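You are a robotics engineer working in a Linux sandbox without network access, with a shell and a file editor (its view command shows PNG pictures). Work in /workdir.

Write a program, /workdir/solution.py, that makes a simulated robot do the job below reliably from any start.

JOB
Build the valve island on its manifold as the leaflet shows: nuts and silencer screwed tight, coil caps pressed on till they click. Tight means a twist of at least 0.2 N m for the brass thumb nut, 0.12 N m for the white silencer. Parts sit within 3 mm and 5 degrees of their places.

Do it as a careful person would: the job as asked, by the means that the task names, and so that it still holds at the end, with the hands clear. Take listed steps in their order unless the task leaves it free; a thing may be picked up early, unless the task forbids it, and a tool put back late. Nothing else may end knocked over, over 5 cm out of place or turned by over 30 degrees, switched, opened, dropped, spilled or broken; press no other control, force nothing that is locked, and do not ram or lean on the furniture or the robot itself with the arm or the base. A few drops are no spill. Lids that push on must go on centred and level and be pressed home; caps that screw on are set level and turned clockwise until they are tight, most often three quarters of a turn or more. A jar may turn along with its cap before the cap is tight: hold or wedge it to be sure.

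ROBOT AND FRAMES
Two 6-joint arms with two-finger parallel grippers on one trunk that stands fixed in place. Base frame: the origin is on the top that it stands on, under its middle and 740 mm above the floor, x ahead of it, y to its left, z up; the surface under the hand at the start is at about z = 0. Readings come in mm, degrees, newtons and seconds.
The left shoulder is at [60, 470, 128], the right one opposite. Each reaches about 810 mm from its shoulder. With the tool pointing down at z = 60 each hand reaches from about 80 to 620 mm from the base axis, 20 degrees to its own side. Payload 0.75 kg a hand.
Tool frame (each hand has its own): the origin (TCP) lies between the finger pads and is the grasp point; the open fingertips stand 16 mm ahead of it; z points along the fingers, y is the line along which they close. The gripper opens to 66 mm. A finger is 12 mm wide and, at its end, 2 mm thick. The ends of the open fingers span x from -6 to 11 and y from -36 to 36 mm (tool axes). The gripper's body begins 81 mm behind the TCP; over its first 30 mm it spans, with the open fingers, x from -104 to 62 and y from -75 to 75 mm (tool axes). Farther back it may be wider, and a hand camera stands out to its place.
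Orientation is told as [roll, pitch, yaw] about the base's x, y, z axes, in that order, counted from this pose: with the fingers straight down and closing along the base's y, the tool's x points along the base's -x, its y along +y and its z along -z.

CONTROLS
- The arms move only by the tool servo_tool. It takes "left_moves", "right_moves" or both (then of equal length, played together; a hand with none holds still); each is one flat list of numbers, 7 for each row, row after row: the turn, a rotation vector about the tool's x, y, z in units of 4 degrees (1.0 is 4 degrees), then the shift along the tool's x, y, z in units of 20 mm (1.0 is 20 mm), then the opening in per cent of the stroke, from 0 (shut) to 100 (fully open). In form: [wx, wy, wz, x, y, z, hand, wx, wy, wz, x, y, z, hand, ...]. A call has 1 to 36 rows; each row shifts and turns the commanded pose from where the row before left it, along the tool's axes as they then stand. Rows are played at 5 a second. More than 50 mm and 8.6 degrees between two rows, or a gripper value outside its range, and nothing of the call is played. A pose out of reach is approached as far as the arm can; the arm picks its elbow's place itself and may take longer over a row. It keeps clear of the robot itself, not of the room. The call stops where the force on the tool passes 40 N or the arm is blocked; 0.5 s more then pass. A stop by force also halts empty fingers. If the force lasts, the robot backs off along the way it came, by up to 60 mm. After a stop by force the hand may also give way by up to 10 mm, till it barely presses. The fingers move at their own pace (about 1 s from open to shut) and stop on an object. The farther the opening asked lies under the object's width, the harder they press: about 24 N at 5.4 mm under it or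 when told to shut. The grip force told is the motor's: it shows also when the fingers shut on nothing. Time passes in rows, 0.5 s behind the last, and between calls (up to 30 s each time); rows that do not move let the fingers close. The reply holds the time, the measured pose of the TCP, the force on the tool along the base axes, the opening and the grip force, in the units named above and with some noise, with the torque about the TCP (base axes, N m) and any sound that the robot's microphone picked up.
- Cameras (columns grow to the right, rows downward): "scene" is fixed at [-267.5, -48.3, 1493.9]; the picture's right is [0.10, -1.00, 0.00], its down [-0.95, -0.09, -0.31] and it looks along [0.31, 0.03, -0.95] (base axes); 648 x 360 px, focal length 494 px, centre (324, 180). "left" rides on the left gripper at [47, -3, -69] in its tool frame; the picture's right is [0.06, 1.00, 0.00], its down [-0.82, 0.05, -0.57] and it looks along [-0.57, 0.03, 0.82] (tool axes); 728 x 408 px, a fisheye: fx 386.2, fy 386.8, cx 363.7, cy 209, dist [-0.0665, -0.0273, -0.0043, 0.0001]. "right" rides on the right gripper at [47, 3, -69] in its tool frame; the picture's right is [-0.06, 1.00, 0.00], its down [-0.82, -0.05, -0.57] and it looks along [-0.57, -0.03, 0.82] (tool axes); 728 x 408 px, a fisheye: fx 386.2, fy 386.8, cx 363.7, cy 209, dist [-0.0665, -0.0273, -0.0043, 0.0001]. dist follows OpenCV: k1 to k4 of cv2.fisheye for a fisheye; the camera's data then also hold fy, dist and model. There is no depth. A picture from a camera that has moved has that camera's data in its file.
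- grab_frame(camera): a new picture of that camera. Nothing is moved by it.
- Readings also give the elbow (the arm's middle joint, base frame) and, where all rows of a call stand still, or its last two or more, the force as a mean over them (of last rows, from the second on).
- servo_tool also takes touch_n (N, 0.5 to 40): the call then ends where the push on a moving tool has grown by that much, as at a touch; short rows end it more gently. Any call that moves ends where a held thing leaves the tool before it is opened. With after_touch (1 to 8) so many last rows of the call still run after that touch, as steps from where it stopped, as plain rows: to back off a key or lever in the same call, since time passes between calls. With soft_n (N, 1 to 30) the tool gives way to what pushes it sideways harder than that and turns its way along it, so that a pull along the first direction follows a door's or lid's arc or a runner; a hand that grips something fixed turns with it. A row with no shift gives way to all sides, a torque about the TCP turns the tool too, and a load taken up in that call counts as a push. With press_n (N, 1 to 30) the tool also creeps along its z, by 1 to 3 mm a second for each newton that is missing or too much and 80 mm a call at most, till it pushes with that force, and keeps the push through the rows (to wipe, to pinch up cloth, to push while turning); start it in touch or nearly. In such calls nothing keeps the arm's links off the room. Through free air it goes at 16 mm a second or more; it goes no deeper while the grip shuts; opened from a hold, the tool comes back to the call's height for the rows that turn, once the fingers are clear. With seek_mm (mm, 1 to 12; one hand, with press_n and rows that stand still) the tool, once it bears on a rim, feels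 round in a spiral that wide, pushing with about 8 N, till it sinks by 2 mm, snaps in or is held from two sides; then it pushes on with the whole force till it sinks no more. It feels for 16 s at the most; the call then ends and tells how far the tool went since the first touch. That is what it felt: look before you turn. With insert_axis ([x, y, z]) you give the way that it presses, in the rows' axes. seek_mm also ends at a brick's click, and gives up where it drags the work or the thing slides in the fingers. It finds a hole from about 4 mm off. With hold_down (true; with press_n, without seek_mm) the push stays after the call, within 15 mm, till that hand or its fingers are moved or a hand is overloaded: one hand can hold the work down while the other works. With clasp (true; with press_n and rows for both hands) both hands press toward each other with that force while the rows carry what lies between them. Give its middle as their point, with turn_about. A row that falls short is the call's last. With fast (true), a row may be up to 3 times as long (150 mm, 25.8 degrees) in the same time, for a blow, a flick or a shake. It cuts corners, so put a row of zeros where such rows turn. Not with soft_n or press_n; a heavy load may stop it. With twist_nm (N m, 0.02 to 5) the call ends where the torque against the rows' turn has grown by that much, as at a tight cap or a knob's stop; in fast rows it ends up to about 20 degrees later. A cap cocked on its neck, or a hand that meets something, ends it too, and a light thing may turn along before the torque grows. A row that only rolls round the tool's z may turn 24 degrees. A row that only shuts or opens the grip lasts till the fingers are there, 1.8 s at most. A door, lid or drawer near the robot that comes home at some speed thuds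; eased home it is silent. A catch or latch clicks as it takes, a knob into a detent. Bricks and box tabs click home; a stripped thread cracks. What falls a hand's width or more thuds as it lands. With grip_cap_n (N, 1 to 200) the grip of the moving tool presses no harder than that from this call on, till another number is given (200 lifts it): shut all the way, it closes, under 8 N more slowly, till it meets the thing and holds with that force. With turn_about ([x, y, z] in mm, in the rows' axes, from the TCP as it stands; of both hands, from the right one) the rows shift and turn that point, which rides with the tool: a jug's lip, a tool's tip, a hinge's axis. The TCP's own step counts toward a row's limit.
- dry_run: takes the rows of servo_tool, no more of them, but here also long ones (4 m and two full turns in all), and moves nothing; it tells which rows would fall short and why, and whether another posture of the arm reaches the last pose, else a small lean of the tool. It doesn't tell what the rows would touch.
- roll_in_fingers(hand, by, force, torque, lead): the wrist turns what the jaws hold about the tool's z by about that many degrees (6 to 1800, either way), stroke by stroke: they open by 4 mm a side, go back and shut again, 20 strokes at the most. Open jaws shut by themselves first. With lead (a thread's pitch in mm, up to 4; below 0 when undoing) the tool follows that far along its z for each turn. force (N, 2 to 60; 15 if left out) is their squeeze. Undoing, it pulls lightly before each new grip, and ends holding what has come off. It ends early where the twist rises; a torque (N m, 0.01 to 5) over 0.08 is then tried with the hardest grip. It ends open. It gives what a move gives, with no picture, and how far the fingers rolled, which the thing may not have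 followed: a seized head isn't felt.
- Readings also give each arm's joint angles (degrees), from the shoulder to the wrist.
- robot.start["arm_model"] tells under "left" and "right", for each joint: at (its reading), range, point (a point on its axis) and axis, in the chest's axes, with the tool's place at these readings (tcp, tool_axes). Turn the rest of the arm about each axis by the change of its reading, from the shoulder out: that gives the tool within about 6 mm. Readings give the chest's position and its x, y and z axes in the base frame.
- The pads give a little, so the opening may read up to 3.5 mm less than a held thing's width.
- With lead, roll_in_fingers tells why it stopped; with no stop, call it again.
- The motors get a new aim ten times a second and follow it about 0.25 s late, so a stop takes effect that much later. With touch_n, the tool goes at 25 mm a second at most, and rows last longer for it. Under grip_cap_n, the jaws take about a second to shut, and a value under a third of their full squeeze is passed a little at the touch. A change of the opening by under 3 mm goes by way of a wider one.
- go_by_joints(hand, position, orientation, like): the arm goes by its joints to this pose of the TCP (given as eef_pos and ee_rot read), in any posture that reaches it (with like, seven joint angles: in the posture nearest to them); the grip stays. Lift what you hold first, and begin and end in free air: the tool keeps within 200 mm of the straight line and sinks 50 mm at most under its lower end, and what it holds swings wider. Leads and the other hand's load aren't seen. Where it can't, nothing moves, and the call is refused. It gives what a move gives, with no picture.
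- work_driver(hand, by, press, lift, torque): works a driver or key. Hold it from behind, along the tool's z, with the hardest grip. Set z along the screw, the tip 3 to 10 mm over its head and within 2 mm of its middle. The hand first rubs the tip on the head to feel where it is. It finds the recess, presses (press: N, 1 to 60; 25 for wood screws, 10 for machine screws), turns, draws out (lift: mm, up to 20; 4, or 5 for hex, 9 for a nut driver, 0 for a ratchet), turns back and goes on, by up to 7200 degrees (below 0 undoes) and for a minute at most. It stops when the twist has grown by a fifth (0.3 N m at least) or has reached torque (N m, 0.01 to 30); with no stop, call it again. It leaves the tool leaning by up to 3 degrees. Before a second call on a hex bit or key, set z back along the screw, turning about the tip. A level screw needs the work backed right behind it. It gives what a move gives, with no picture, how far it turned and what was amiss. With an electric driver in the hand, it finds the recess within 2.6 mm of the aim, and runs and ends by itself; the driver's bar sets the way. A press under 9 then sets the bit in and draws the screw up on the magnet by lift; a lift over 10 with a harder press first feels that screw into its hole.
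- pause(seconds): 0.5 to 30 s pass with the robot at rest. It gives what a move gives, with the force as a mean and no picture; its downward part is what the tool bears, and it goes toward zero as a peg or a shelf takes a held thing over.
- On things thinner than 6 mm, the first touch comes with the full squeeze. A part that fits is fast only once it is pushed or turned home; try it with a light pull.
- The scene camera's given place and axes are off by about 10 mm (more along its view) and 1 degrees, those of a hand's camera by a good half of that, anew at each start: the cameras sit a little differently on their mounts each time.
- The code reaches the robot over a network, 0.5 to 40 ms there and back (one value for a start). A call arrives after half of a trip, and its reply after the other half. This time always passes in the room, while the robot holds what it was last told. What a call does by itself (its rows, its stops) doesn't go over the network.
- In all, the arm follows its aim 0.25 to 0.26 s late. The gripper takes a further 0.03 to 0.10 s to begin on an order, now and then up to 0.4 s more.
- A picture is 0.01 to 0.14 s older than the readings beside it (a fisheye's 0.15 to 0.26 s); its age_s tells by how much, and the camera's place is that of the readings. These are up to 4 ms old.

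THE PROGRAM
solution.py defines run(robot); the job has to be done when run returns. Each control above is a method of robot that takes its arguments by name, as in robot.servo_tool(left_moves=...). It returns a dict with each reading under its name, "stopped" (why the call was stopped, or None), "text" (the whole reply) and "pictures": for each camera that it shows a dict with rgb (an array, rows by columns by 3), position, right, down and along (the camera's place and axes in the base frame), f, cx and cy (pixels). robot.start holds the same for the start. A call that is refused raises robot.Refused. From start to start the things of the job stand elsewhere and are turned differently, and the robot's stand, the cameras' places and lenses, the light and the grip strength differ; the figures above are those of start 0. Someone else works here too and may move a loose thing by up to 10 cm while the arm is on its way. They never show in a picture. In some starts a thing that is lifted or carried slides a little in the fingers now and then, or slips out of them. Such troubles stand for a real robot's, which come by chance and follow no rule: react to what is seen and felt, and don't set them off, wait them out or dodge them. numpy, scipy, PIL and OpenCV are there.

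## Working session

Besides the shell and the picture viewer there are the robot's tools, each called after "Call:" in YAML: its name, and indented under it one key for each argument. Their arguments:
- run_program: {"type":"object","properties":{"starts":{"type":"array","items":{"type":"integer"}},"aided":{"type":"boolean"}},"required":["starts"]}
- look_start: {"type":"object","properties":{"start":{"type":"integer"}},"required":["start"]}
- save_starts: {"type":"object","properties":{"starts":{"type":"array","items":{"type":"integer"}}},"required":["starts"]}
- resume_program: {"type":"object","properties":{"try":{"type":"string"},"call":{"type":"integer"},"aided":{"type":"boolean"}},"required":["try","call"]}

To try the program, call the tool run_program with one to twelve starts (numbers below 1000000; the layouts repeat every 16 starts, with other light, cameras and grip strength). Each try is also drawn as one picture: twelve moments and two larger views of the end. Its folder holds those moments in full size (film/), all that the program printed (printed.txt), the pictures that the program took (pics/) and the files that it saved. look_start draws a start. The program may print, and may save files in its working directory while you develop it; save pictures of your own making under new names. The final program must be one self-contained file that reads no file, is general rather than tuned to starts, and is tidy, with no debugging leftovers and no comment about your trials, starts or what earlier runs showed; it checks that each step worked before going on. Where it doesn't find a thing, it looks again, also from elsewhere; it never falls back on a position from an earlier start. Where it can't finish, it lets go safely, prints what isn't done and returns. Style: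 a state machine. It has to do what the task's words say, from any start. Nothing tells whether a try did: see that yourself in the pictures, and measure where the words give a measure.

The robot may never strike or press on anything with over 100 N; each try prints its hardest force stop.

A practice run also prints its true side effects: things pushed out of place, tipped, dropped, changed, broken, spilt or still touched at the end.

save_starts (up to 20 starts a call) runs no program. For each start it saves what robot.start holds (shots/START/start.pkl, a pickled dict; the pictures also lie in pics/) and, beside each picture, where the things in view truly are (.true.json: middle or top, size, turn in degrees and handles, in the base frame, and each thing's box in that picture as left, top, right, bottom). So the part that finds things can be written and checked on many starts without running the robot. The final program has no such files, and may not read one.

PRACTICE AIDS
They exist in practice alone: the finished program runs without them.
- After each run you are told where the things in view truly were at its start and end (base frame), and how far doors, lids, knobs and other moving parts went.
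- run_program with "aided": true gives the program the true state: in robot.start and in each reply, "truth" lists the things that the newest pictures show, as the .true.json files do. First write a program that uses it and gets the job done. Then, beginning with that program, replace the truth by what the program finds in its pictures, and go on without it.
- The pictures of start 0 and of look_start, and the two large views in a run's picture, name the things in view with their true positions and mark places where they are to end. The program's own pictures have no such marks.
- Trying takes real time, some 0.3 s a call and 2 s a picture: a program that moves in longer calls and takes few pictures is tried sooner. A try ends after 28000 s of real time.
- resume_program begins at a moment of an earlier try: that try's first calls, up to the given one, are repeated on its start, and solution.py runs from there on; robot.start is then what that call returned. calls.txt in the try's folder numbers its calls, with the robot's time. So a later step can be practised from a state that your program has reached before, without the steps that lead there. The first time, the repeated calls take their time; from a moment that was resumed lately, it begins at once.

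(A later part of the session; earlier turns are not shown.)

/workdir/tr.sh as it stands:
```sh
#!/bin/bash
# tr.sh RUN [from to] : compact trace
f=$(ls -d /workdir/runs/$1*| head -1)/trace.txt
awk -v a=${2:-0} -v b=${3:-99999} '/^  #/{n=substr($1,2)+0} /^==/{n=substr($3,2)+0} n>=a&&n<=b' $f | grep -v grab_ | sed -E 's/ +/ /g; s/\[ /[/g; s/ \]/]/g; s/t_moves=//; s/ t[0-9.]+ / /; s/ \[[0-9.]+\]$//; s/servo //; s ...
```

View /workdir/v/a.png

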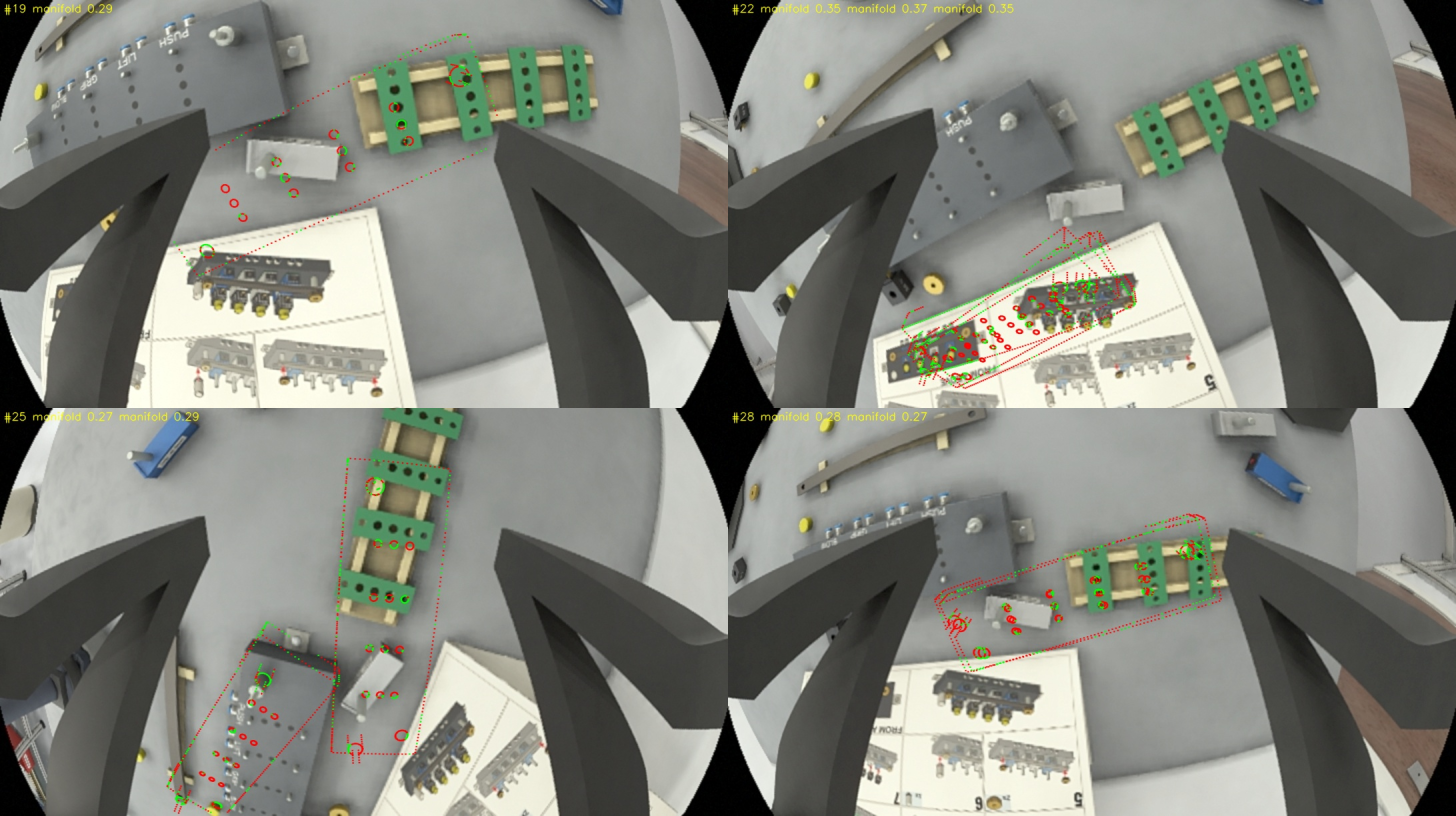

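```bash
cd /workdir && python3 st.py 022 200; grep -n '^!!' runs/022_start54/trace.txt | head -30
```

```text
022_start24
 CALIBRATE SURVEY
 @141 plate: A 0.98 P M 0.92 C 0.99
 @161 plate: A 1.00 P M 0.97 C 1.00
 @183 plate: A 0.98 P D !!injected: the held thing left the tool' RECOVER SEARCH
 @210 plate: A 0.97 P D !!injected: the held thing left the tool' RECOVER SEARCH
 @238 plate: A 0.99 P D 0.83
 @255 plate: A 0.83 P !!the fingers missed the seal plate')
 RECOVER SEARCH SURVEY
 @315 plate: A 0.91 P !!the fingers cannot get down beside the  RECOVER SEARCH
 @338 plate: A 0.95 P D 0.95
 @357 plate: A 0.97 P !!the fingers missed the seal plate')
 RECOVER SEARCH
 @382 plate: A 0.90 P !!the fingers missed the seal plate')
 RECOVER SEARCH
 @405 plate: A 0.88 P !!the fingers missed the seal plate')
 RECOVER SEARCH
 @430 plate: A 0.84 P !!the fingers missed the seal plate')
 RECOVER SEARCH
 @454 plate: A 0.96 P !!the fingers missed the seal plate')
 RECOVER SEARCH SURVEY
 @553 plate: FINISH
022_start26
 CALIBRATE !!the manifold was not found')
 RECOVER !!the left arm fell short')
 RECOVER !!the left arm fell short')
 RECOVER !!the left arm fell short')
 RECOVER !!the left arm fell short')
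 RECOVER CALIBRATE !!the manifold was no
022_start36
 CALIBRATE SURVEY
 @100 plate: A 0.96 P M 0.94 C 1.00
 @122 plate: A 0.98 P M 0.98 C 0.98
 @144 plate: A 0.99 P M 1.00 seek 1.00 C 1.00
 @167 plate: A 0.94 P D 0.96
 @183 plate: A 0.96 P M 0.91 C 0.97
 @207 valve: A 0.89 P M 0.84 C 0.91
 @229 valve: A 0.88 P M 0.87 C 0.91
 @248 valve: A 0.94 P M 0.90 C 0.88
 @270 valve: A 0.86 P !!the fingers cannot get down beside the  RECOVER SEARCH
 @294 valve: A 0.90 P D 0.91
 @310 valve: A 0.91 P M 0.92 C 0.88
 @331 bar: A 0.69
 @343 bar: A 0.74 P D 0.74
 @366 bar: A 0.82 P M 0.91 C 0.90
 @397 nut: A 0.11 SEARCH
 @415 nut: A 0.90 0.94 P D 0.98
 @431 nut: A 0.94 P M 0.82 SCREW TIGHTEN C 0.77
 @508 nut: A 0.98 P M 0.91 SCREW TIGHTEN C 0.84
 @589 silencer: A 0.70 P M 0.67(t5.1) SCREW TIGHTEN C 0.75
 @639 coil: A 0.95 P M 0.67 C 0.80
 @667 coil: A 0.81 P D 0.70
 @685 coil: A 0.89 P M 0.75 C 0.77
 @713 coil: A 0.80 0.92
 @719 coil: A 0.89 0.84 P M 0.83 seek 0.65 C 0.71
 @743 coil: A 0.85 P M 0.71 C 0.74
 @770 cap: A 0.88 P D 0.89
 @786 cap: A 0.91 P M 0.91 C 0.89
 @810 cap: A 0.94 P M 0.93 C 0.87
 @832 cap: A 0.91 P M 0.92 C 0.89
 @853 cap: A 0.85 P M 0.93 C 0.91
 @874 part: FINISH
022_start41
 CALIBRATE SURVEY
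 @138 plate: A 0.93 P M 0.98 C 0.98
 @160 plate: A 0.90 P M 0.99 seek 0.99 C 0.97
 @184 plate: A 0.96 P M 0.99 C 0.96
 @205 plate: A 0.95 P M 0.95 C 1.00
 @227 valve: A 0.90 P M 0.93 C 0.90
 @248 valve: A 0.91 P M 0.77 C 0.82
 @270 valve: A 0.85 P M 0.73 seek 0.74 C 0.82
 @292 valve: A 0.87 P M 0.88 seek 0.89 C 0.77
 @316 bar: A 0.92 P DRAG SEARCH
 @358 bar: A 0.91 P !!the fingers cannot get down beside the  RECOVER SEARCH
 @390 bar: A 0.67 P !!the fingers missed the clamp bar')
 RECOVER SEARCH
 @421 bar: A 0.83 P DRAG SEARCH
 @455 bar: A 0.92 P M 0.94 C 0.87 0.89
 @483 nut: A 0.94 P D 0.94
 @502 nut: A 0.77 P M 0.89 SCREW TIGHTEN C 0.73
 @582 nut: A 0.95 0.93 P M 0.87 SCREW TIGHTEN C 0.69
 @673 silencer: A 0.79 P M 0.77 SCREW TIGHTEN C 0.77
 @722 coil: A 0.25 SEARCH SURVEY
 @772 coil: A 0.90 P M 0.76 C 0.75
 @798 coil: A 0.83 P D 0.78
 @816 coil: A 0.90 P M 0.85 C 0.87
 @844 coil: A 0.81 P D 0.77
 @864 coil: A 0.82 P M 0.78 C 0.76
 @892 coil: A 0.94 P M 0.78 seek 0.83 C 0.54
 @918 cap: A 0.88 P D 0.89
 @934 cap: A 0.88 P M 0.85 C 0.87
 @958 cap: A 0.89 P D 0.86
 @977 cap: A 0.86 P M 0.85 C 0.86
 @1000 cap: A 0.95 P M 0.94 C 0.90
 @1024 cap: A 0.89
 @1030 cap: A 0.96 P D 0.87
 @1047 cap: A 0.92 P M 0.85 C 0.88
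 @1068 part: FINISH
022_start43
 CALIBRATE SURVEY
 @103 plate: A 0.96 P M 0.89 C 0.99
 @124 plate: A 0.99 P M 0.99 C 1.00
 @143 plate: A 0.96 P D 0.93
 @160 plate: A 0.99 P M 0.94 C 0.98
 @184 plate: A 0.99 P D 0.93
 @202 plate: A 0.99 P !!the fingers missed the seal plate')
 RECOVER SEARCH SURVEY
 @269 plate: A 0.99 P M 0.93 C 0.99
 @292 valve: A 0.86 P M 0.75 C 0.87
 @316 valve: A 0.84 P !!the fingers cannot get down beside the  RECOVER SEARCH
 @338 valve: A 0.89 P M 0.88 C 0.85
 @357 valve: A 0.75 P D 0.80
 @374 valve: A 0.76 P M 0.79 C 0.83
 @397 valve: A 0.95 P D 0.90
 @417 valve: A 0.88 P M 0.90 C 0.93
 @438 bar: A 0.87 P M 0.95 C 0.96
 @465 nut: A 0.95 P D 0.79
 @483 nut: A 0.90 P M 0.89 SCREW TIGHTEN C 0.79
 @568 nut: A 0.93 0.95 P M 0.84 SCREW TIGHTEN C 0.71
 @645 silencer: A 0.77 P M 0.71 SCREW TIGHTEN C 0.83
 @697 coil: A 0.98 P D 0.77
 @713 coil: A 0.90 P M 0.77 C 0.79
 @739 coil: A 0.97 P M 0.83 C 0.82
 @767 coil: A 0.93 0.00 P M 0.80 C 0.82
 @790 coil: A 0.88 P M 0.79 C 0.88
 @814 cap: A 0.91 P M 0.88 C 0.89
 @837 cap: A 0.86 P M 0.91 C 0.86
 @859 cap: A 0.87 P M 0.87 C 0.92
 @881 cap: A 0.87 P M 0.85 C 0.90
 @903 part: FINISH
022_start54
 CALIBRATE SURVEY
 @138 plate: A 0.97 P M 0.90 C 0.99
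 @159 plate: A 0.95 P M 0.91 C 0.98
 @182 plate: A 0.96 P M 0.90 C 0.99
 @203 plate: A 0.99 P M 0.94 C 0.99
 @226 valve: A 0.95 P M 0.87 C 0.84
 @246 valve: A 0.89 P M 0.88 C 0.82
 @266 valve: A 0.82 P M 0.85 C 0.84
 @285 valve: A 0.95 P M 0.88 C 0.92
 @309 bar: A 0.79 P M 0.93 C 0.86
 @339 nut: A 0.70 P M 0.80 SCREW TIGHTEN C 0.90
 @457 nut: A 0.88 P M 0.88 SCREW TIGHTEN C 0.78
 @570 silencer: A 0.76 P M 0.71 SCREW TIGHTEN C 0.80
 @624 coil: A 0.83 P D 0.81
 @641 coil: A 0.86 P M 0.77 C 0.69
 @671 coil: A 0.08 SEARCH
 @689 coil: A 0.88 P D 0.94
 @708 coil: A 0.84 P M 0.80 C 0.83
 @736 coil: A 0.84 P D 0.82
 @754 coil: A 0.84 P M 0.76 C 0.77
 @781 coil: A 0.44 SEARCH
 @799 coil: A 0.90 P !!the right arm fell short')
 RECOVER SEARCH
 @823 coil: A 0.86 P !!the right arm fell short')
 RECOVER SEARCH
 @846 coil: A 0.92 P !!the right arm fell short')
 RECOVER SEARCH
 @870 coil: A 0.91 P !!the right arm fell short')
 RECOVER SEARCH SURVEY
 @926 coil: !!no coil can be taken')
 RECOVER !!the left arm fell short')
 RECOVER !!the left arm fell short')
 RECOVER !!the left arm fell short')
 RECOVER !!the left arm fell short')
 RECOVER !!the 
 @1040 coil: A 0.41 SEARCH FINISH
1239:!!  pick FellShort('the right arm fell short')
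1284:!!  pick FellShort('the right arm fell short')
1330:!!  pick FellShort('the right arm fell short')
1376:!!  pick FellShort('the right arm fell short')
1436:!!  choose Trouble('no coil can be taken')
1441:!!  recover FellShort('the left arm fell short')
1446:!!  recover FellShort('the left arm fell short')
1451:!!  recover FellShort('the left arm fell short')
1456:!!  recover FellShort('the left arm fell short')
1461:!!  recover FellShort('the left arm fell short')
1466:!!  recover FellShort('the left arm fell short')
1471:!!  recover FellShort('the left arm fell short')
1476:!!  recover FellShort('the left arm fell short')
```

```bash
cd /workdir && W=330 ./tr.sh 022_start54 779 850 | grep -v "^ fit" | cut -c1-400; grep -A3 -m2 'out of reach' runs/022_start54/trace.txt | cut -c1-600
```

```text
 #779 l 3 [17.1 -22.2 87.8] e[-0.6 0.8 0.1] w34.3 g0.1 F[-1.7, 3.2, -2.2] T0.03
 #780 l 6 [16.6 -22.7 116.6] e[-1.1 0.3 -0.1] w34.3 g0.1 F[0.3, -2.2, -3.2] T-0.01
== check @780 coil[17. -24.] part [18.42 -22.94 58.64 0.6]
== choose @781 coil[17. -72.] part 
 #782 dry_r r 12 ['every row is in reach']
== approach @782 coil[17. -72.] part [-237.1 -411.78 0.19 82.42]
 #783 l 2 [16.6 -22.7 128.5] e[-1.2 0.3 -0.2] w34.3 g0.0 F[-0.1, -0.7, -3.7] T0.02
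 #784 l 16 [-100.9 369.3 277.6] e[-1.4 0.6 7.8] w66.0 g0.1 F[0.5, -0.8, -4.5] T0.02
 #785 r 2 [-97.7 -463. 272.3] e[0.1 -0.7 1.] w66.1 g0.1 F[-1.3, -0.1, 0.0] T-0.02
 #786 r 14 [-233.9 -392.1 83.] e[0.8 1.5 0.7] w66.1 g0.0 F[-0.3, 0.0, 2.6] T0.01
== search @787 coil[17. -72.] part [-237.1 -411.78 0.19 82.42]
 #788 r 2 [-234.2 -393.5 97.3] e[0.5 0.1 1.6] w66.1 g0.1 F[0.2, 0.3, -3.6] T-0.02
 #789 r 18 [-328.1 -358.3 151.3] e[-0.3 -0.4 2.8] w66.1 g0.1 F[-0.8, 0.6, -3.5] T0.03
 #791 r 2 [-328.1 -358.1 151.6] e[-0.3 -0.2 3.1] w66.1 g0.2 F[0.5, 0.3, -3.3] T-0.03
 #792 r 27 [-157.5 -481.7 145.9] e[-0.4 -1.1 -2.6] w66.1 g0.1 F[-2.5, -0.8, -0.9] T-0.02
 #794 r 2 [-157.3 -481.6 146.1] e[-0.2 -1. -2.4] w66.1 g0.0 F[-2.0, 0.0, -1.8] T0.01
 #795 r 9 [-237.7 -449.5 197.1] e[-0.5 -1.1 -1.8] w66.1 g0.1 F[0.0, -0.9, 0.7] T0.03
 #797 r 2 [-237.7 -449.5 197.1] e[-0.5 -1.1 -1.8] w66.1 g0.1 F[0.0, -1.2, -0.4] T0.00
 #798 r 12 [-270.4 -423.2 199.7] e[1.3 0.8 0.8] w66.1 g0.0 F[0.7, 1.0, 1.7] T0.02
 found coil [-247. -412. -1. -179.] 1.6s
== choose @799 coil[17. -72.] part [-247.5 -412.05 -0.62 -179.33]
 #800 dry_r r 12 ["right hand would fall short: row 10, 11, 12 (row 10: the arm would meet the robot's body; short by 11.0 mm and 0.0 degrees; another posture of the arm reaches the last pose)"]
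 #801 dry_r r 12 ["right hand would fall short: row 10, 11, 12 (row 10: the arm would meet the robot's body; short by 9.0 mm and 0.0 degrees; another posture of the arm reaches the last pose)"]
 #802 dry_r r 12 ["right hand would fall short: row 10, 11, 12 (row 10: the arm would meet the robot's body; short by 5.0 mm and 0.0 degrees; another posture of the arm reaches the last pose)"]
 #803 dry_r r 12 ['every row is in reach']
== approach @803 coil[17. -72.] part [-247.5 -412.05 -0.62 -179.33]
 #804 r 2 [-271. -424. 199.1] e[0.5 0.1 -0.8] w66.1 g0.1 F[-2.0, -1.3, -2.9] T-0.02
 #805 r 8 [-221.8 -397.4 97.9] e[1.5 1.5 -0.3] w66.1 g0.1 F[0.5, 0.5, 3.4] T0.00
== pick @806 coil[17. -72.] part [-247.42 -411.15 0.16 179.83]
 #807 r 2 [-223.5 -399. 109.7] e[-0.1 -0.2 1.5] w66.1 g0.2 F[-0.8, -0.2, -3.8] T0.03
 #808 r 7 [-233.1 -406. 85.3] e[0.1 0.3 21.7] w49.3 g0.0 F[0.5, 0.9, 1.6] T0.01 ["right hand out of reach, approached as far as the arm can: row 5 (row 5: the arm would meet the robot's body; short by 6.0 mm and 0.0 degrees)"]
 #809 go_by r [-233.7 -406.9 86.4] e[-0.5 -0.9 1.1] w49.3 g0.1 F[1.1, 0.7, -4.1] T0.01
!! pick FellShort('the right arm fell short')
== recover @809 coil[17. -72.] part [-247.42 -411.15 0.16 179.83]
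 #810 r 3 [-233.5 -406.4 87.] e[-0.4 -0.4 1.7] w57.0 g0.0 F[0.2, -0.4, -3.6] T-0.01
 #811 r 8 [-232.8 -405.9 129.8] e[0.3 0. 4.5] w57.0 g0.0 F[0.1, 0.9, -4.1] T-0.00
== search @811 coil[17. -72.] part [-247.42 -411.15 0.16 179.83]
 #812 r 2 [-232.8 -405.8 130.1] e[0.4 0.1 4.8] w57.0 g0.1 F[0.6, -0.2, -3.8] T-0.01
 #813 r 11 [-341.2 -365.3 150.4] e[0.5 -1.4 1.9] w65.9 g0.0 F[0.6, -2.9, -2.7] T-0.04
 #815 r 2 [-341.2 -365.1 150.6] e[0.5 -1.2 2.1] w65.9 g0.1 F[0.4, -1.3, -2.4] T-0.05
 #816 r 27 [-162.6 -473.4 150.6] e[0.1 0.7 2.1] w65.9 g0.0 F[-2.2, 0.1, -2.0] T-0.01
 #818 r 2 [-162.3 -473.4 150.8] e[0.4 0.6 2.4] w65.9 g0.0 F[-1.3, -0.6, -1.8] T-0.03
 #819 r 9 [-244.7 -447. 199.4] e[0.3 0.7 0.6] w65.9 g0.1 F[-0.1, -0.2, 2.8] T-0.00
 #821 r 2 [-245.4 -449.4 206.4] e[-0.4 -1.7 1.6] w65.9 g0.2 F[0.2, 0.3, -4.0] T0.04
 #822 r 12 [-280. -425.8 199.4] e[0.9 0.1 0.6] w65.9 g0.0 F[0.0, 0.1, 0.3] T-0.01
== choose @823 coil[17. -72.] part [-247.5 -411.78 -0.42 179.47]
 #824 dry_r r 12 ["right hand would fall short: row 10, 11, 12 (row 10: the arm would meet the robot's body; short by 10.0 mm and 0.0 degrees; another posture of the arm reaches the last pose)"]
 #825 dry_r r 12 ["right hand would fall short: row 10, 11, 12 (row 10: the arm would meet the robot's body; short by 9.0 mm and 0.0 degrees; another posture of the arm reaches the last pose)"]
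 #826 dry_r r 12 ['every row is in reach']
== approach @826 coil[17. -72.] part [-247.5 -411.78 -0.42 179.47]
 #827 r 2 [-281.8 -427.8 203.7] e[-0.9 -1.9 1.5] w65.9 g0.0 F[-0.7, 0.8, -3.1] T-0.05
 #828 r 10 [-219.1 -393.9 75.2] e[-0.5 1.9 0.8] w65.9 g0.1 F[-0.2, 1.0, 2.1] T-0.02
== pick @829 coil[17. -72.] part [-246.98 -411.3 -0.57 -179.87]
 #830 r 3 [-219.1 -395.1 103.2] e[-0.4 0.7 1.5] w65.9 g0.0 F[-1.0, -0.5, -3.7] T0.05
 #831 r 6 [-230. -403.6 64.3] e[0.1 0.6 3.] w53.0 g0.1 F[1.1, 0.9, 2.7] T0.01 ["right hand out of reach, approached as far as the arm can: row 5 (row 5: the arm would meet the robot's body; short by 4.0 mm and 0.0 degrees)"]
 #832 go_by r [-230.1 -404. 63.8] e[-0.1 -0.4 -0.5] w53.0 g0.2 F[1.4, 2.3, -2.5] T-0.03
!! pick FellShort('the right arm fell short')
== recover @832 coil[17. -72.] part [-246.98 -411.3 -0.57 -179.87]
 #833 r 3 [-229.8 -404. 64.1] e[0.2 -0.4 -0.2] w61.0 g0.0 F[1.6, 1.3, -1.8] T-0.00
 #834 r 8 [-229.8 -404.2 105.1] e[0.3 -0.7 0.8] w61.0 g0.1 F[-0.1, 0.1, -4.4] T0.02
== search @834 coil[17. -72.] part [-246.98 -411.3 -0.57 -179.87]
 #835 r 3 [-230.1 -404.9 122.] e[-0.1 -1.4 1.9] w61.0 g0.1 F[-0.7, 0.9, -4.0] T-0.01
 #836 r 12 [-340.3 -365. 150.] e[0.8 -1.2 2.3] w66.0 g0.2 F[-0.2, 1.3, -2.6] T-0.01
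 #838 r 2 [-340.3 -364.8 150.3] e[0.9 -1. 2.6] w66.0 g0.1 F[-0.2, 1.2, -2.4] T-0.03
 #839 r 27 [-164.4 -474.6 145.] e[-1.9 -0.2 -2.7] w66.0 g0.1 F[-2.5, -1.3, -2.1] T-0.03
 #841 r 2 [-163.7 -475.1 145.2] e[-1.2 -0.7 -2.5] w66.0 g0.0 F[-2.9, -0.6, -1.3] T-0.06
 #842 r 9 [-244.8 -455.9 246.1] e[-0.1 0.9 -1.1] w66.0 g0.1 F[0.1, -2.0, -4.0] T-0.02
 #844 r 2 [-244.8 -455.8 246.3] e[-0.1 1. -0.9] w66.0 g0.1 F[0.1, -2.5, -3.5] T0.02
 #845 r 13 [-278.3 -425.1 197.7] e[2.3 0.9 -0.4] w66.0 g0.1 F[0.9, 0.8, 1.4] T0.02
== choose @846 coil[17. -72.] part [-247.6 -411.69 -0.34 -179.77]
 #847 dry_r r 12 ["right hand would fall short: row 10, 11, 12 (row 10: the arm would meet the robot's body; short by 11.0 mm and 0.0 degrees; no clear posture reaches the last pose from here; it does with the tool turned by [-11.0, -9.0, 3.0] degrees about the base axes)"]
 #848 dry_r r 12 ["right hand would fall short: row 10, 11, 12 (row 10: the arm would meet the robot's body; short by 9.0 mm and 0.0 degrees; another posture of the arm reaches the last pose)"]
 #849 dry_r r 12 ["right hand would fall short: row 10, 11, 12 (row 10: the arm would meet the robot's body; short by 7.0 mm and 0.0 degrees; another posture of the arm reaches the last pose)"]
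 #850 dry_r r 12 ['every row is in reach']
== approach @850 coil[17. -72.] part [-247.6 -411.69 -0.34 -179.77]
  #808 servo r t_moves=7 [-233.1 -406.    85.3] e[ 0.1  0.3 21.7] w49.3 g0.0 F[0.5, 0.9, 1.6] T0.01 t1506.6 ["right hand out of reach, approached as far as the arm can: row 5 (row 5: the arm would meet the robot's body; short by 6.0 mm and 0.0 degrees)"] [1.8]
  #809 go_by r  [-233.7 -406.9   86.4] e[-0.5 -0.9  1.1] w49.3 g0.1 F[1.1, 0.7, -4.1] T0.01 t1507.3  [0.9]
!!  pick FellShort('the right arm fell short')
== recover @809 real 2466 cpu 184 coil[ 17. -72.] part [-247.42 -411.15    0.16  179.83]
--
  #831 servo r t_moves=6 [-230.  -403.6   64.3] e[0.1 0.6 3. ] w53.0 g0.1 F[1.1, 0.9, 2.7] T0.01 t1541.9 ["right hand out of reach, approached as far as the arm can: row 5 (row 5: the arm would meet the robot's body; short by 4.0 mm and 0.0 degrees)"] [2.0]
  #832 go_by r  [-230.1 -404.    63.8] e[-0.1 -0.4 -0.5] w53.0 g0.2 F[1.4, 2.3, -2.5] T-0.03 t1542.7  [1.0]
!!  pick FellShort('the right arm fell short')
== recover @832 real 2524 cpu 192 coil[ 17. -72.] part [-246.98 -411.3    -0.57 -179.87]
```

```bash
cd /workdir && W=200 ./tr.sh 022_start43 184 216 | grep -v "^ fit group"; W=200 ./tr.sh 022_start43 316 326
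```

```text
 fit seal plate s0.98 n238 at [0.35 -23.83 31.92 -0.06] tilt 0.1 d [-0.07 0.07 -0.09 0.07 0.56 0.04]
 fit seal plate s0.98 n237 at [0.35 -23.83 31.91 -0.08] tilt 0.0 d [-0.06 0.06 -0.11 0.08 -0.19 0.04]
== choose @184 seal plate[0. -72.] part 
 #185 dry_r l 12 ['every row is in reach']
== approach @185 seal plate[0. -72.] part [62.15 393.26 13.94 0.11]
 #186 r 4 [7. -23.1 95.4] e[0.4 0.5 -0.8] w33.5 g0.0 F[-0.4, 0.8, -3.7] T-0.03
 #187 r 14 [-105.1 -357.8 273.8] e[-4.7 -0.7 3.2] w65.7 g0.1 F[0.2, 0.6, -4.0] T0.02
 #188 l 2 [-95.5 468.9 272.8] e[1.8 0.3 2.9] w66.0 g0.1 F[-0.2, 0.5, -0.4] T0.02
 #189 l 14 [46.4 394.9 75.5] e[0.2 1.6 1.6] w66.0 g0.2 F[0.9, 0.1, 1.8] T0.01
 fit seal plate s0.99 n342 at [62.53 393.17 13.9 0.11] tilt 0.0 d [0. 0.06 -0. 0.38 -0.09 -0.04]
 fit seal plate s0.99 n342 at [62.53 393.17 13.9 0.11] tilt 0.0 d [0. 0.06 -0. 0.38 -0.09 -0.04]
== pick @190 seal plate[0. -72.] part [62.53 393.17 13.9 0.11]
 #191 l 2 [46.2 394.9 75.2] e[0. 1.6 1.3] w66.0 g0.1 F[0.6, -0.4, 2.3] T0.01
 #192 l 3 [65.6 397.7 50.8] e[-1. 4.5 -1.1] w41.9 g0.0 F[-1.9, 0.3, 2.0] T-0.03
 #193 l 8 [67.6 393.1 39.4] e[1.1 -0.1 0.5] w41.9 g0.1 F[0.9, -0.8, 1.5] T0.01
 landed [66.53 393.18 38.9] [0.13 -0.03 0.08 -1.05 -0.12 -0.5] sag [0.07 0.76 0.73 0.11 -0.07 0.04]
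 #194 l 4 [67.4 393.3 29.] e[0.9 0.2 0.1] w41.9 g0.1 F[0.9, 0.2, 2.5] T-0.01
 #195 l 4 p_cap_n=200 [67.4 392.9 29.1] e[0. -0.4 0.1] w25.1 g32.7 F[1.5, -1.1, -0.4] T0.02
 #196 l 6 [67.2 392.8 55.4] e[-0.2 -0.5 1.4] w25.1 g33.1 F[0.2, -1.2, -5.4] T0.02
== put_down @196 seal plate[0. -72.] part [62.53 393.17 13.9 0.11]
 #197 l 26 [-180.7 67.4 39.7] e[-2.7 -1.5 -0.5] w25.1 g33.2 F[-2.5, 6.5, -0.1] T0.02
 fit seal plate s0.93 n304 at [-179.52 63.51 24.93 90.25] tilt 0.4 d [0.15 -0.01 0.18 0.43 0.07 0.07]
 fit seal plate s0.93 n304 at [-179.52 63.51 24.93 90.25] tilt 0.3 d [0.15 -0.01 0.18 0.44 0.07 -0.63]
 fit seal plate s0.49 n305 at [-179.54 63.88 22.5 90.21] tilt 4.8 d [-0.01 0.08 0.16 -0.18 0.08 -0.18]
 #199 l 8 [-178.3 67.4 16.2] e[-0.5 -1.1 2.6] w25.1 g33.1 F[-0.1, 1.8, 12.5] T-0.04
 #200 l 1 [-178.2 67.3 16.2] e[0.1 -0.1 -0.] w25.1 g33.0 F[0.6, 0.3, -0.4] T-0.00
 #201 l 3 [-177.9 66.4 16.3] e[0.4 -1. 0.1] w33.7 g0.1 F[1.7, -3.0, 0.4] T0.01
 #202 l 4 [-178.5 67.8 31.4] e[-0.2 0.4 -1.8] w33.7 g0.0 F[0.6, -1.2, -3.6] T-0.05
== choose @202 seal plate[0. -72.] part [-178.41 62.91 0. 90.18]
 #203 dry_r r 12 ['right hand would fall short: row 7, 8, 9, 10, 11, 12 (row 7: the arm would meet the other arm; short by 35.0 mm and 5.0 degrees; no clear posture reaches the last pose from here; it
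== approach @203 seal plate[0. -72.] part [-178.41 62.91 0. 90.18]
 #204 l 6 [-178.4 67.1 94.2] e[-0. -0.3 -1.8] w33.7 g0.1 F[0.5, -0.8, -2.9] T-0.01
 #205 l 16 [-96.1 469.4 272.3] e[1.2 0.8 2.4] w65.9 g0.1 F[-3.2, 0.8, -4.1] T-0.02
 #206 r 2 [-105. -358.1 277.3] e[-4.6 -1. 6.7] w65.7 g0.0 F[0.6, 0.5, 0.2] T-0.04
 #207 r 18 [-179.1 46.4 55.9] e[-0.8 -0.5 -5.1] w65.7 g0.0 F[1.5, 1.4, 2.4] T-0.05
 fit seal plate s0.99 n342 at [-177.35 62.53 -1.26 90.11] tilt 0.1 d [-0.03 0.09 -0.07 0.82 0.14 -1.26]
 fit seal plate s0.99 n342 at [-177.34 62.54 -1.26 90.11] tilt 0.1 d [-0.02 0.09 -0.07 -0.38 -1.06 -1.26]
== pick @208 seal plate[0. -72.] part [-177.34 62.54 -1.26 90.11]
 #209 r 2 [-179.3 46.1 55.] e[-1. -0.8 -6.] w65.7 g0.1 F[-1.2, -1.6, 1.3] T-0.04
 #210 r 3 [-176.4 63.8 33.3] e[0.9 -2.7 -5.7] w42.1 g0.1 F[-2.3, -5.8, 0.4] T0.05
 #211 r 8 [-176.5 68.1 26.2] e[0.9 1.6 0.2] w42.1 g0.2 F[0.5, 0.0, 2.4] T-0.04
 #212 r 9 [-176.6 67.5 25.7] e[0.8 1. -0.3] w42.1 g0.1 F[-0.5, 1.0, 1.4] T0.00
 #213 r 9 [-176.4 67.8 25.2] e[1. 1.3 -0.8] w42.1 g0.1 F[0.4, -0.1, 1.7] T-0.02
 landed [-177.35 66.54 26.] [-0.09 -0.09 -0.16 -1.27 -0.98 0.8] sag [-0.06 1.18 0.51 -0.03 -0.11 -0.03]
 #214 r 4 [-176.4 67.7 15.6] e[1. 1.2 -0.4] w42.1 g0.0 F[-0.2, 1.1, 6.1] T-0.04
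 #215 r 4 p_cap_n=200 [-176. 67.3 15.7] e[0.4 -0.4 0.1] w0.2 g25.8 F[-0.2, -2.2, -0.1] T-0.02
!! pick Trouble('the fingers missed the seal plate')
== recover @215 seal plate[0. -72.] part [-177.34 62.54 -1.26 90.11]
 #216 r 3 [-175.4 67.2 16.4] e[1. -0.5 0.8] w8.0 g0.1 F[-1.2, -4.0, -0.4] T0.02
 fit group s0.78 n1172 at [1.12 1.02 0.28 0.14] tilt 0.2 d [-0.21 -0.01 0.14 1.12 1.02 0.28]
 fit blue valve s0.86 n415 at [1.05 72.72 36.08 0.26] tilt 0.2 d [0.14 -0.15 0.12 0.11 -0.43 0.07]
 fit blue valve s0.87 n415 at [1.05 72.65 36.06 0.42] tilt 0.2 d [0.12 -0.15 0.28 0.12 0.25 0.05]
== choose @316 silver valve[0. 24.] part 
 #317 dry_r l 12 ['every row is in reach']
== approach @317 silver valve[0. 24.] part [88.47 105.56 1.57 20.43]
 #318 l 2 [-4.4 73.2 93.] e[-0.3 1. -3.3] w34.2 g0.2 F[1.1, -1.1, -3.6] T0.00
 #319 l 7 [92.2 107.9 73.] e[0.4 1.1 -3.2] w66.3 g0.0 F[1.8, -2.7, 2.4] T0.01
 fit silver valve s0.82 n463 at [87.12 105.29 0.06 20.27] tilt 0.1 d [-0.3 0.07 -0.16 -0.24 -0.2 -1.5]
 fit silver valve s0.84 n463 at [87.15 105.29 0.12 20.26] tilt 0.1 d [-0.32 0.09 -0.17 -1.33 0.21 -1.45]
 fit silver valve s0.56 n407 at [87.02 105.39 0.58 -159.69] tilt 0.3 d [0.01 0.1 -0.11 0.3 0.07 -0.98]
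 fit silver valve s0.55 n407 at [87.07 105.4 0.08 -159.71] tilt 0.3 d [-0.01 0.06 -0.14 1.37 -0.34 -1.49]
== pick @320 silver valve[0. 24.] part [87.15 105.29 0.12 20.26]
 #321 l 2 [92.2 108. 72.6] e[0.4 1.2 -3.6] w66.3 g0.1 F[2.6, -1.5, 2.2] T0.03
 #322 l 3 [77.8 103.1 47.5] e[-1.8 0.6 -9.1] w42.3 g0.0 F[5.2, -7.5, 0.2] T-0.01
 #323 l 8 [79. 103.4 40.8] e[-0.6 0.9 -2.8] w42.3 g0.0 F[-1.9, 2.4, -0.6] T-0.04
 landed [79.64 102.52 43.57] [0.41 0.02 0.16 -0.98 -1.05 2.64] sag [-0.08 1.59 0.8 -0.03 0.06 -0.03]
 #324 l 6 [80.4 100.9 33.3] e[0.8 -1.6 7.7] w42.3 g0.1 F[1.0, -0.7, 2.0] T-0.02
!! pick Trouble('the fingers cannot get down beside the silver valve')
== recover @324 silver valve[0. 24.] part [87.15 105.29 0.12 20.26]
 #325 l 3 [80.1 101. 31.7] e[0.5 -1.5 6.1] w49.8 g0.0 F[1.0, -1.3, 3.0] T-0.01
 #326 l 8 [80. 102.4 70.5] e[0.5 -0. 5.] w49.8 g0.0 F[-0.4, -1.7, -4.1] T-0.02
== search @326 silver valve[0. 24.] part [87.15 105.29 0.12 20.26]
```

```bash
cd /workdir && W=200 ./tr.sh 022_start24 183 400 | grep -E "^==|^!!|DROP|found|p_cap_n|landed|fit seal" | awk '!/fit seal/ || c++%2==0' | cut -c1-170 | head -90; ls runs/022_start24/*.pkl
```

```text
 fit seal plate s1.00 n296 at [0.22 23.49 32.15 -0.] tilt 0.2 d [0.1 0.12 -0.08 0.37 -0.22 -0.03]
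== choose @183 seal plate[0. -24.] part 
== approach @184 seal plate[0. -24.] part [61.47 337.44 13.62 0.36]
 fit seal plate s0.98 n342 at [61.61 337.75 13.74 0.14] tilt 0.1 d [0. 0.14 -0.22 0.14 0.31 0.12]
 fit seal plate s0.91 n311 at [61.65 393.89 13.62 0.12] tilt 0.1 d [0.06 -0.11 0.15 0.48 0.77 -1.17]
== pick @187 seal plate[0. -24.] part [61.61 337.75 13.74 0.14]
 landed [65.61 337.76 38.74] [-0.44 -0.14 0.3 -0.8 -0.2 -0.35] sag [0.02 1.01 0.5 -0.01 -0.07 -0.]
 #192 l 4 p_cap_n=200 [65.7 337.5 29.5] e[-0.1 -0.2 0.1] w24.7 g33.5 F[3.1, -1.9, 0.0] T0.03
== put_down @193 seal plate[0. -24.] part [61.61 337.75 13.74 0.14]
DROP 348.0 seal plate [26.17 297.92 61.57 12.91]
!! put_down Trouble('injected: the held thing left the tool')
== recover @195 seal plate[0. -24.] part [61.61 337.75 13.74 0.14]
== search @197 seal plate[0. -24.] part [26.5 298.13 0. 13.01]
 fit seal plate s0.15 n1445 at [20.32 294.99 0.41 12.85] tilt 0.0 d [0.01 -0.01 -0.16 -0.08 0.48 0.41]
 found seal plate [62. 338. 13. -2.] 0.3s
== choose @210 seal plate[0. -24.] part [62.38 337.98 13.28 -2.18]
== approach @211 seal plate[0. -24.] part [62.38 337.98 13.28 -2.18]
 fit seal plate s0.97 n342 at [62.73 337.39 14.31 -2.13] tilt 0.0 d [0.01 0.05 0.05 -0.87 0.57 1.03]
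 fit seal plate s0.93 n306 at [62.16 393.71 14.16 0.14] tilt 0.2 d [0.09 -0.1 -0.02 0.51 -0.19 0.55]
== pick @214 seal plate[0. -24.] part [62.73 337.39 14.31 -2.13]
 landed [66.73 337.24 39.31] [-0.13 -0.17 0.14 -0.93 -0.69 -0.9] sag [0.05 1.07 0.53 -0.09 -0.05 0.02]
 #219 l 4 p_cap_n=200 [66.8 336.9 28.8] e[-0.1 -0.2 0.2] w24.9 g32.8 F[1.1, 0.0, -0.4] T0.00
== put_down @220 seal plate[0. -24.] part [62.73 337.39 14.31 -2.13]
DROP 392.9 seal plate [-187.21 66. 21.03 89.85]
!! put_down Trouble('injected: the held thing left the tool')
== recover @222 seal plate[0. -24.] part [62.73 337.39 14.31 -2.13]
== search @224 seal plate[0. -24.] part [-187.22 66.33 0. 89.85]
 fit seal plate s0.18 n1558 at [-186.13 72.56 -0.56 84.5] tilt 0.0 d [-0.01 0.04 -0.77 0.22 0.13 -0.56]
 found seal plate 0.6s
== choose @238 seal plate[0. -72.] part 
== approach @239 seal plate[0. -72.] part [62.16 393.71 14.16 0.14]
 fit seal plate s0.99 n342 at [62.48 393.6 13.99 0.1] tilt 0.1 d [-0. 0.15 -0.04 0.32 -0.11 -0.17]
== pick @242 seal plate[0. -72.] part [62.48 393.6 13.99 0.1]
 landed [66.48 393.61 38.99] [-0.13 -0.12 0.27 -0.28 0.43 0.62] sag [-0.01 0.96 0.62 -0.05 -0.07 -0.19]
 #248 l 4 p_cap_n=200 [67.1 394.2 29.3] e[0.2 0.4 0.2] w25.2 g33.1 F[0.7, -0.4, -0.6] T0.01
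== put_down @249 seal plate[0. -72.] part [62.48 393.6 13.99 0.1]
 fit seal plate s0.83 n304 at [-185.87 64.19 23.99 89.87] tilt 0.2 d [0.21 -0.03 0.27 -0.02 0.2 0.41]
 fit seal plate s0.54 n305 at [-186.02 64.77 21.15 89.8] tilt 4.7 d [0.04 0.27 0.2 0.18 0.35 -0.99]
== choose @255 seal plate[0. -72.] part [-185.52 61.55 0. 90.17]
== approach @256 seal plate[0. -72.] part [-185.52 61.55 0. 90.17]
 fit seal plate s0.82 n342 at [-184.82 62.03 1.8 89.77] tilt 0.2 d [-0.08 0.22 -0.4 0.47 -0.7 1.8]
== pick @261 seal plate[0. -72.] part [-184.83 62.09 1.71 89.76]
 landed [-184.81 66.09 26.71] [0.02 -0.06 0.11 -0.68 0.91 -0.27] sag [-0.1 0.98 0.69 -0.04 -0.13 -0.06]
 #267 r 4 p_cap_n=200 [-187.3 68.8 26.4] e[-2. 1.7 7.3] w2.4 g32.8 F[-0.9, -2.8, 1.3] T0.01
!! pick Trouble('the fingers missed the seal plate')
== recover @267 seal plate[0. -72.] part [-184.83 62.09 1.71 89.76]
== search @269 seal plate[0. -72.] part [-187.14 62.1 0. 89.81]
 fit seal plate s0.19 n1529 at [-186.73 61.65 -0.45 89.8] tilt 0.0 d [-0.01 -0. -0.01 -0.45 -0.41 -0.45]
 found seal plate 0.6s
== survey @283 seal plate[0. -72.] part 
 found seal plate [-161. 81. -0. 102.] 1.2s
== choose @315 seal plate[0. -72.] part 
== approach @316 seal plate[0. -72.] part [-160.6 80.86 -0.18 101.61]
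 fit seal plate s0.91 n341 at [-160.91 81.59 0.12 101.74] tilt 0.3 d [0. -0.06 0.12 0.78 0.15 0.3]
== pick @321 seal plate[0. -72.] part [-160.91 81.59 0.12 101.74]
 landed [-164.09 96.87 26.] [-0.11 -0.49 0.3 -1.87 0.75 -6.17] sag [-0.03 0.73 0.96 0.18 -0.52 -0.17]
!! pick Trouble('the fingers cannot get down beside the seal plate')
== recover @324 seal plate[0. -72.] part [-160.91 81.59 0.12 101.74]
== search @326 seal plate[0. -72.] part [-160.91 81.59 0.12 101.74]
 fit seal plate s0.83 n1464 at [-160.7 81.51 -1.11 101.74] tilt 0.0 d [0.01 0.27 0. -0.13 -0.2 -1.23]
== choose @338 seal plate[0. -72.] part [-160.7 81.51 -1.11 101.74]
== approach @339 seal plate[0. -72.] part [-160.7 81.51 -1.11 101.74]
 fit seal plate s0.94 n336 at [-159.71 81.26 -0.8 101.68] tilt 0.1 d [-0.04 0.11 -0.06 -0.45 -0.91 0.31]
== pick @344 seal plate[0. -72.] part [-159.71 81.25 -0.78 101.68]
 landed [-164.48 104.36 26.] [-0.12 -0.1 -0.04 -0.38 -0.19 -0.37] sag [0.12 0.9 0.89 -0.12 -0.22 -0.06]
 #350 r 4 p_cap_n=200 [-164.5 105.1 16.4] e[-0.4 -0.2 0.1] w24.6 g33.0 F[-3.0, -6.0, -0.3] T0.00
== put_down @351 seal plate[0. -72.] part [-159.71 81.25 -0.78 101.68]
 fit seal plate s0.95 n208 at [-170.39 24.33 25.64 89.4] tilt 0.3 d [-0.03 0.18 -0.63 0.04 0.25 1.24]
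== choose @357 seal plate[0. -72.] part [-170.11 24.65 0. 89.75]
== approach @358 seal plate[0. -72.] part [-170.11 24.65 0. 89.75]
 fit seal plate s0.97 n342 at [-169.91 24.46 -0.73 89.79] tilt 0.1 d [-0.02 0.07 0.04 -0.19 -0.2 -0.73]
== pick @361 seal plate[0. -72.] part [-169.91 24.46 -0.73 89.79]
 landed [-169.89 28.46 26.] [-0.28 -0.13 0.01 -0.83 0.23 -0.72] sag [0.09 0.91 0.9 -0.16 -0.34 0.12]
 #368 r 4 p_cap_n=200 [-170.7 30.7 19.4] e[-0.9 0.4 0.5] w0.0 g25.7 F[-0.7, -1.0, -1.3] T0.02
!! pick Trouble('the fingers missed the seal plate')
== recover @368 seal plate[0. -72.] part [-169.91 24.46 -0.73 89.79]
== search @370 seal plate[0. -72.] part [-170.88 24.47 0. 89.73]
 fit seal plate s0.82 n1602 at [-180.43 24.34 -0.89 89.48] tilt 0.1 d [0.03 0.09 4.33 -0.42 3.52 -0.89]
== choose @382 seal plate[0. -72.] part [-180.43 24.34 -0.89 89.48]
== approach @383 seal plate[0. -72.] part [-180.43 24.34 -0.89 89.48]
 fit seal plate s0.90 n342 at [-180.96 24.82 -0.66 90.11] tilt 0.1 d [0.01 -0.14 0.63 0.47 0.54 0.24]
== pick @386 seal plate[0. -72.] part [-180.96 24.82 -0.66 90.11]
 landed [-180.95 20.82 26.] [-0.09 -0.01 0.35 1.09 -0.31 -1.98] sag [0.06 1.17 0.37 0.02 0.07 0.21]
 #391 r 4 p_cap_n=200 [-182.4 21.5 19.1] e[-0.9 0.3 -0.2] w0.0 g20.9 F[1.5, 4.0, -1.0] T-0.05
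!! pick Trouble('the fingers missed the seal plate')
== recover @391 seal plate[0. -72.] part [-180.96 24.82 -0.66 90.11]
== search @393 seal plate[0. -72.] part [-182.35 24.81 0. 90.29]
runs/022_start24/drop0210.pkl
runs/022_start24/drop0238.pkl
```

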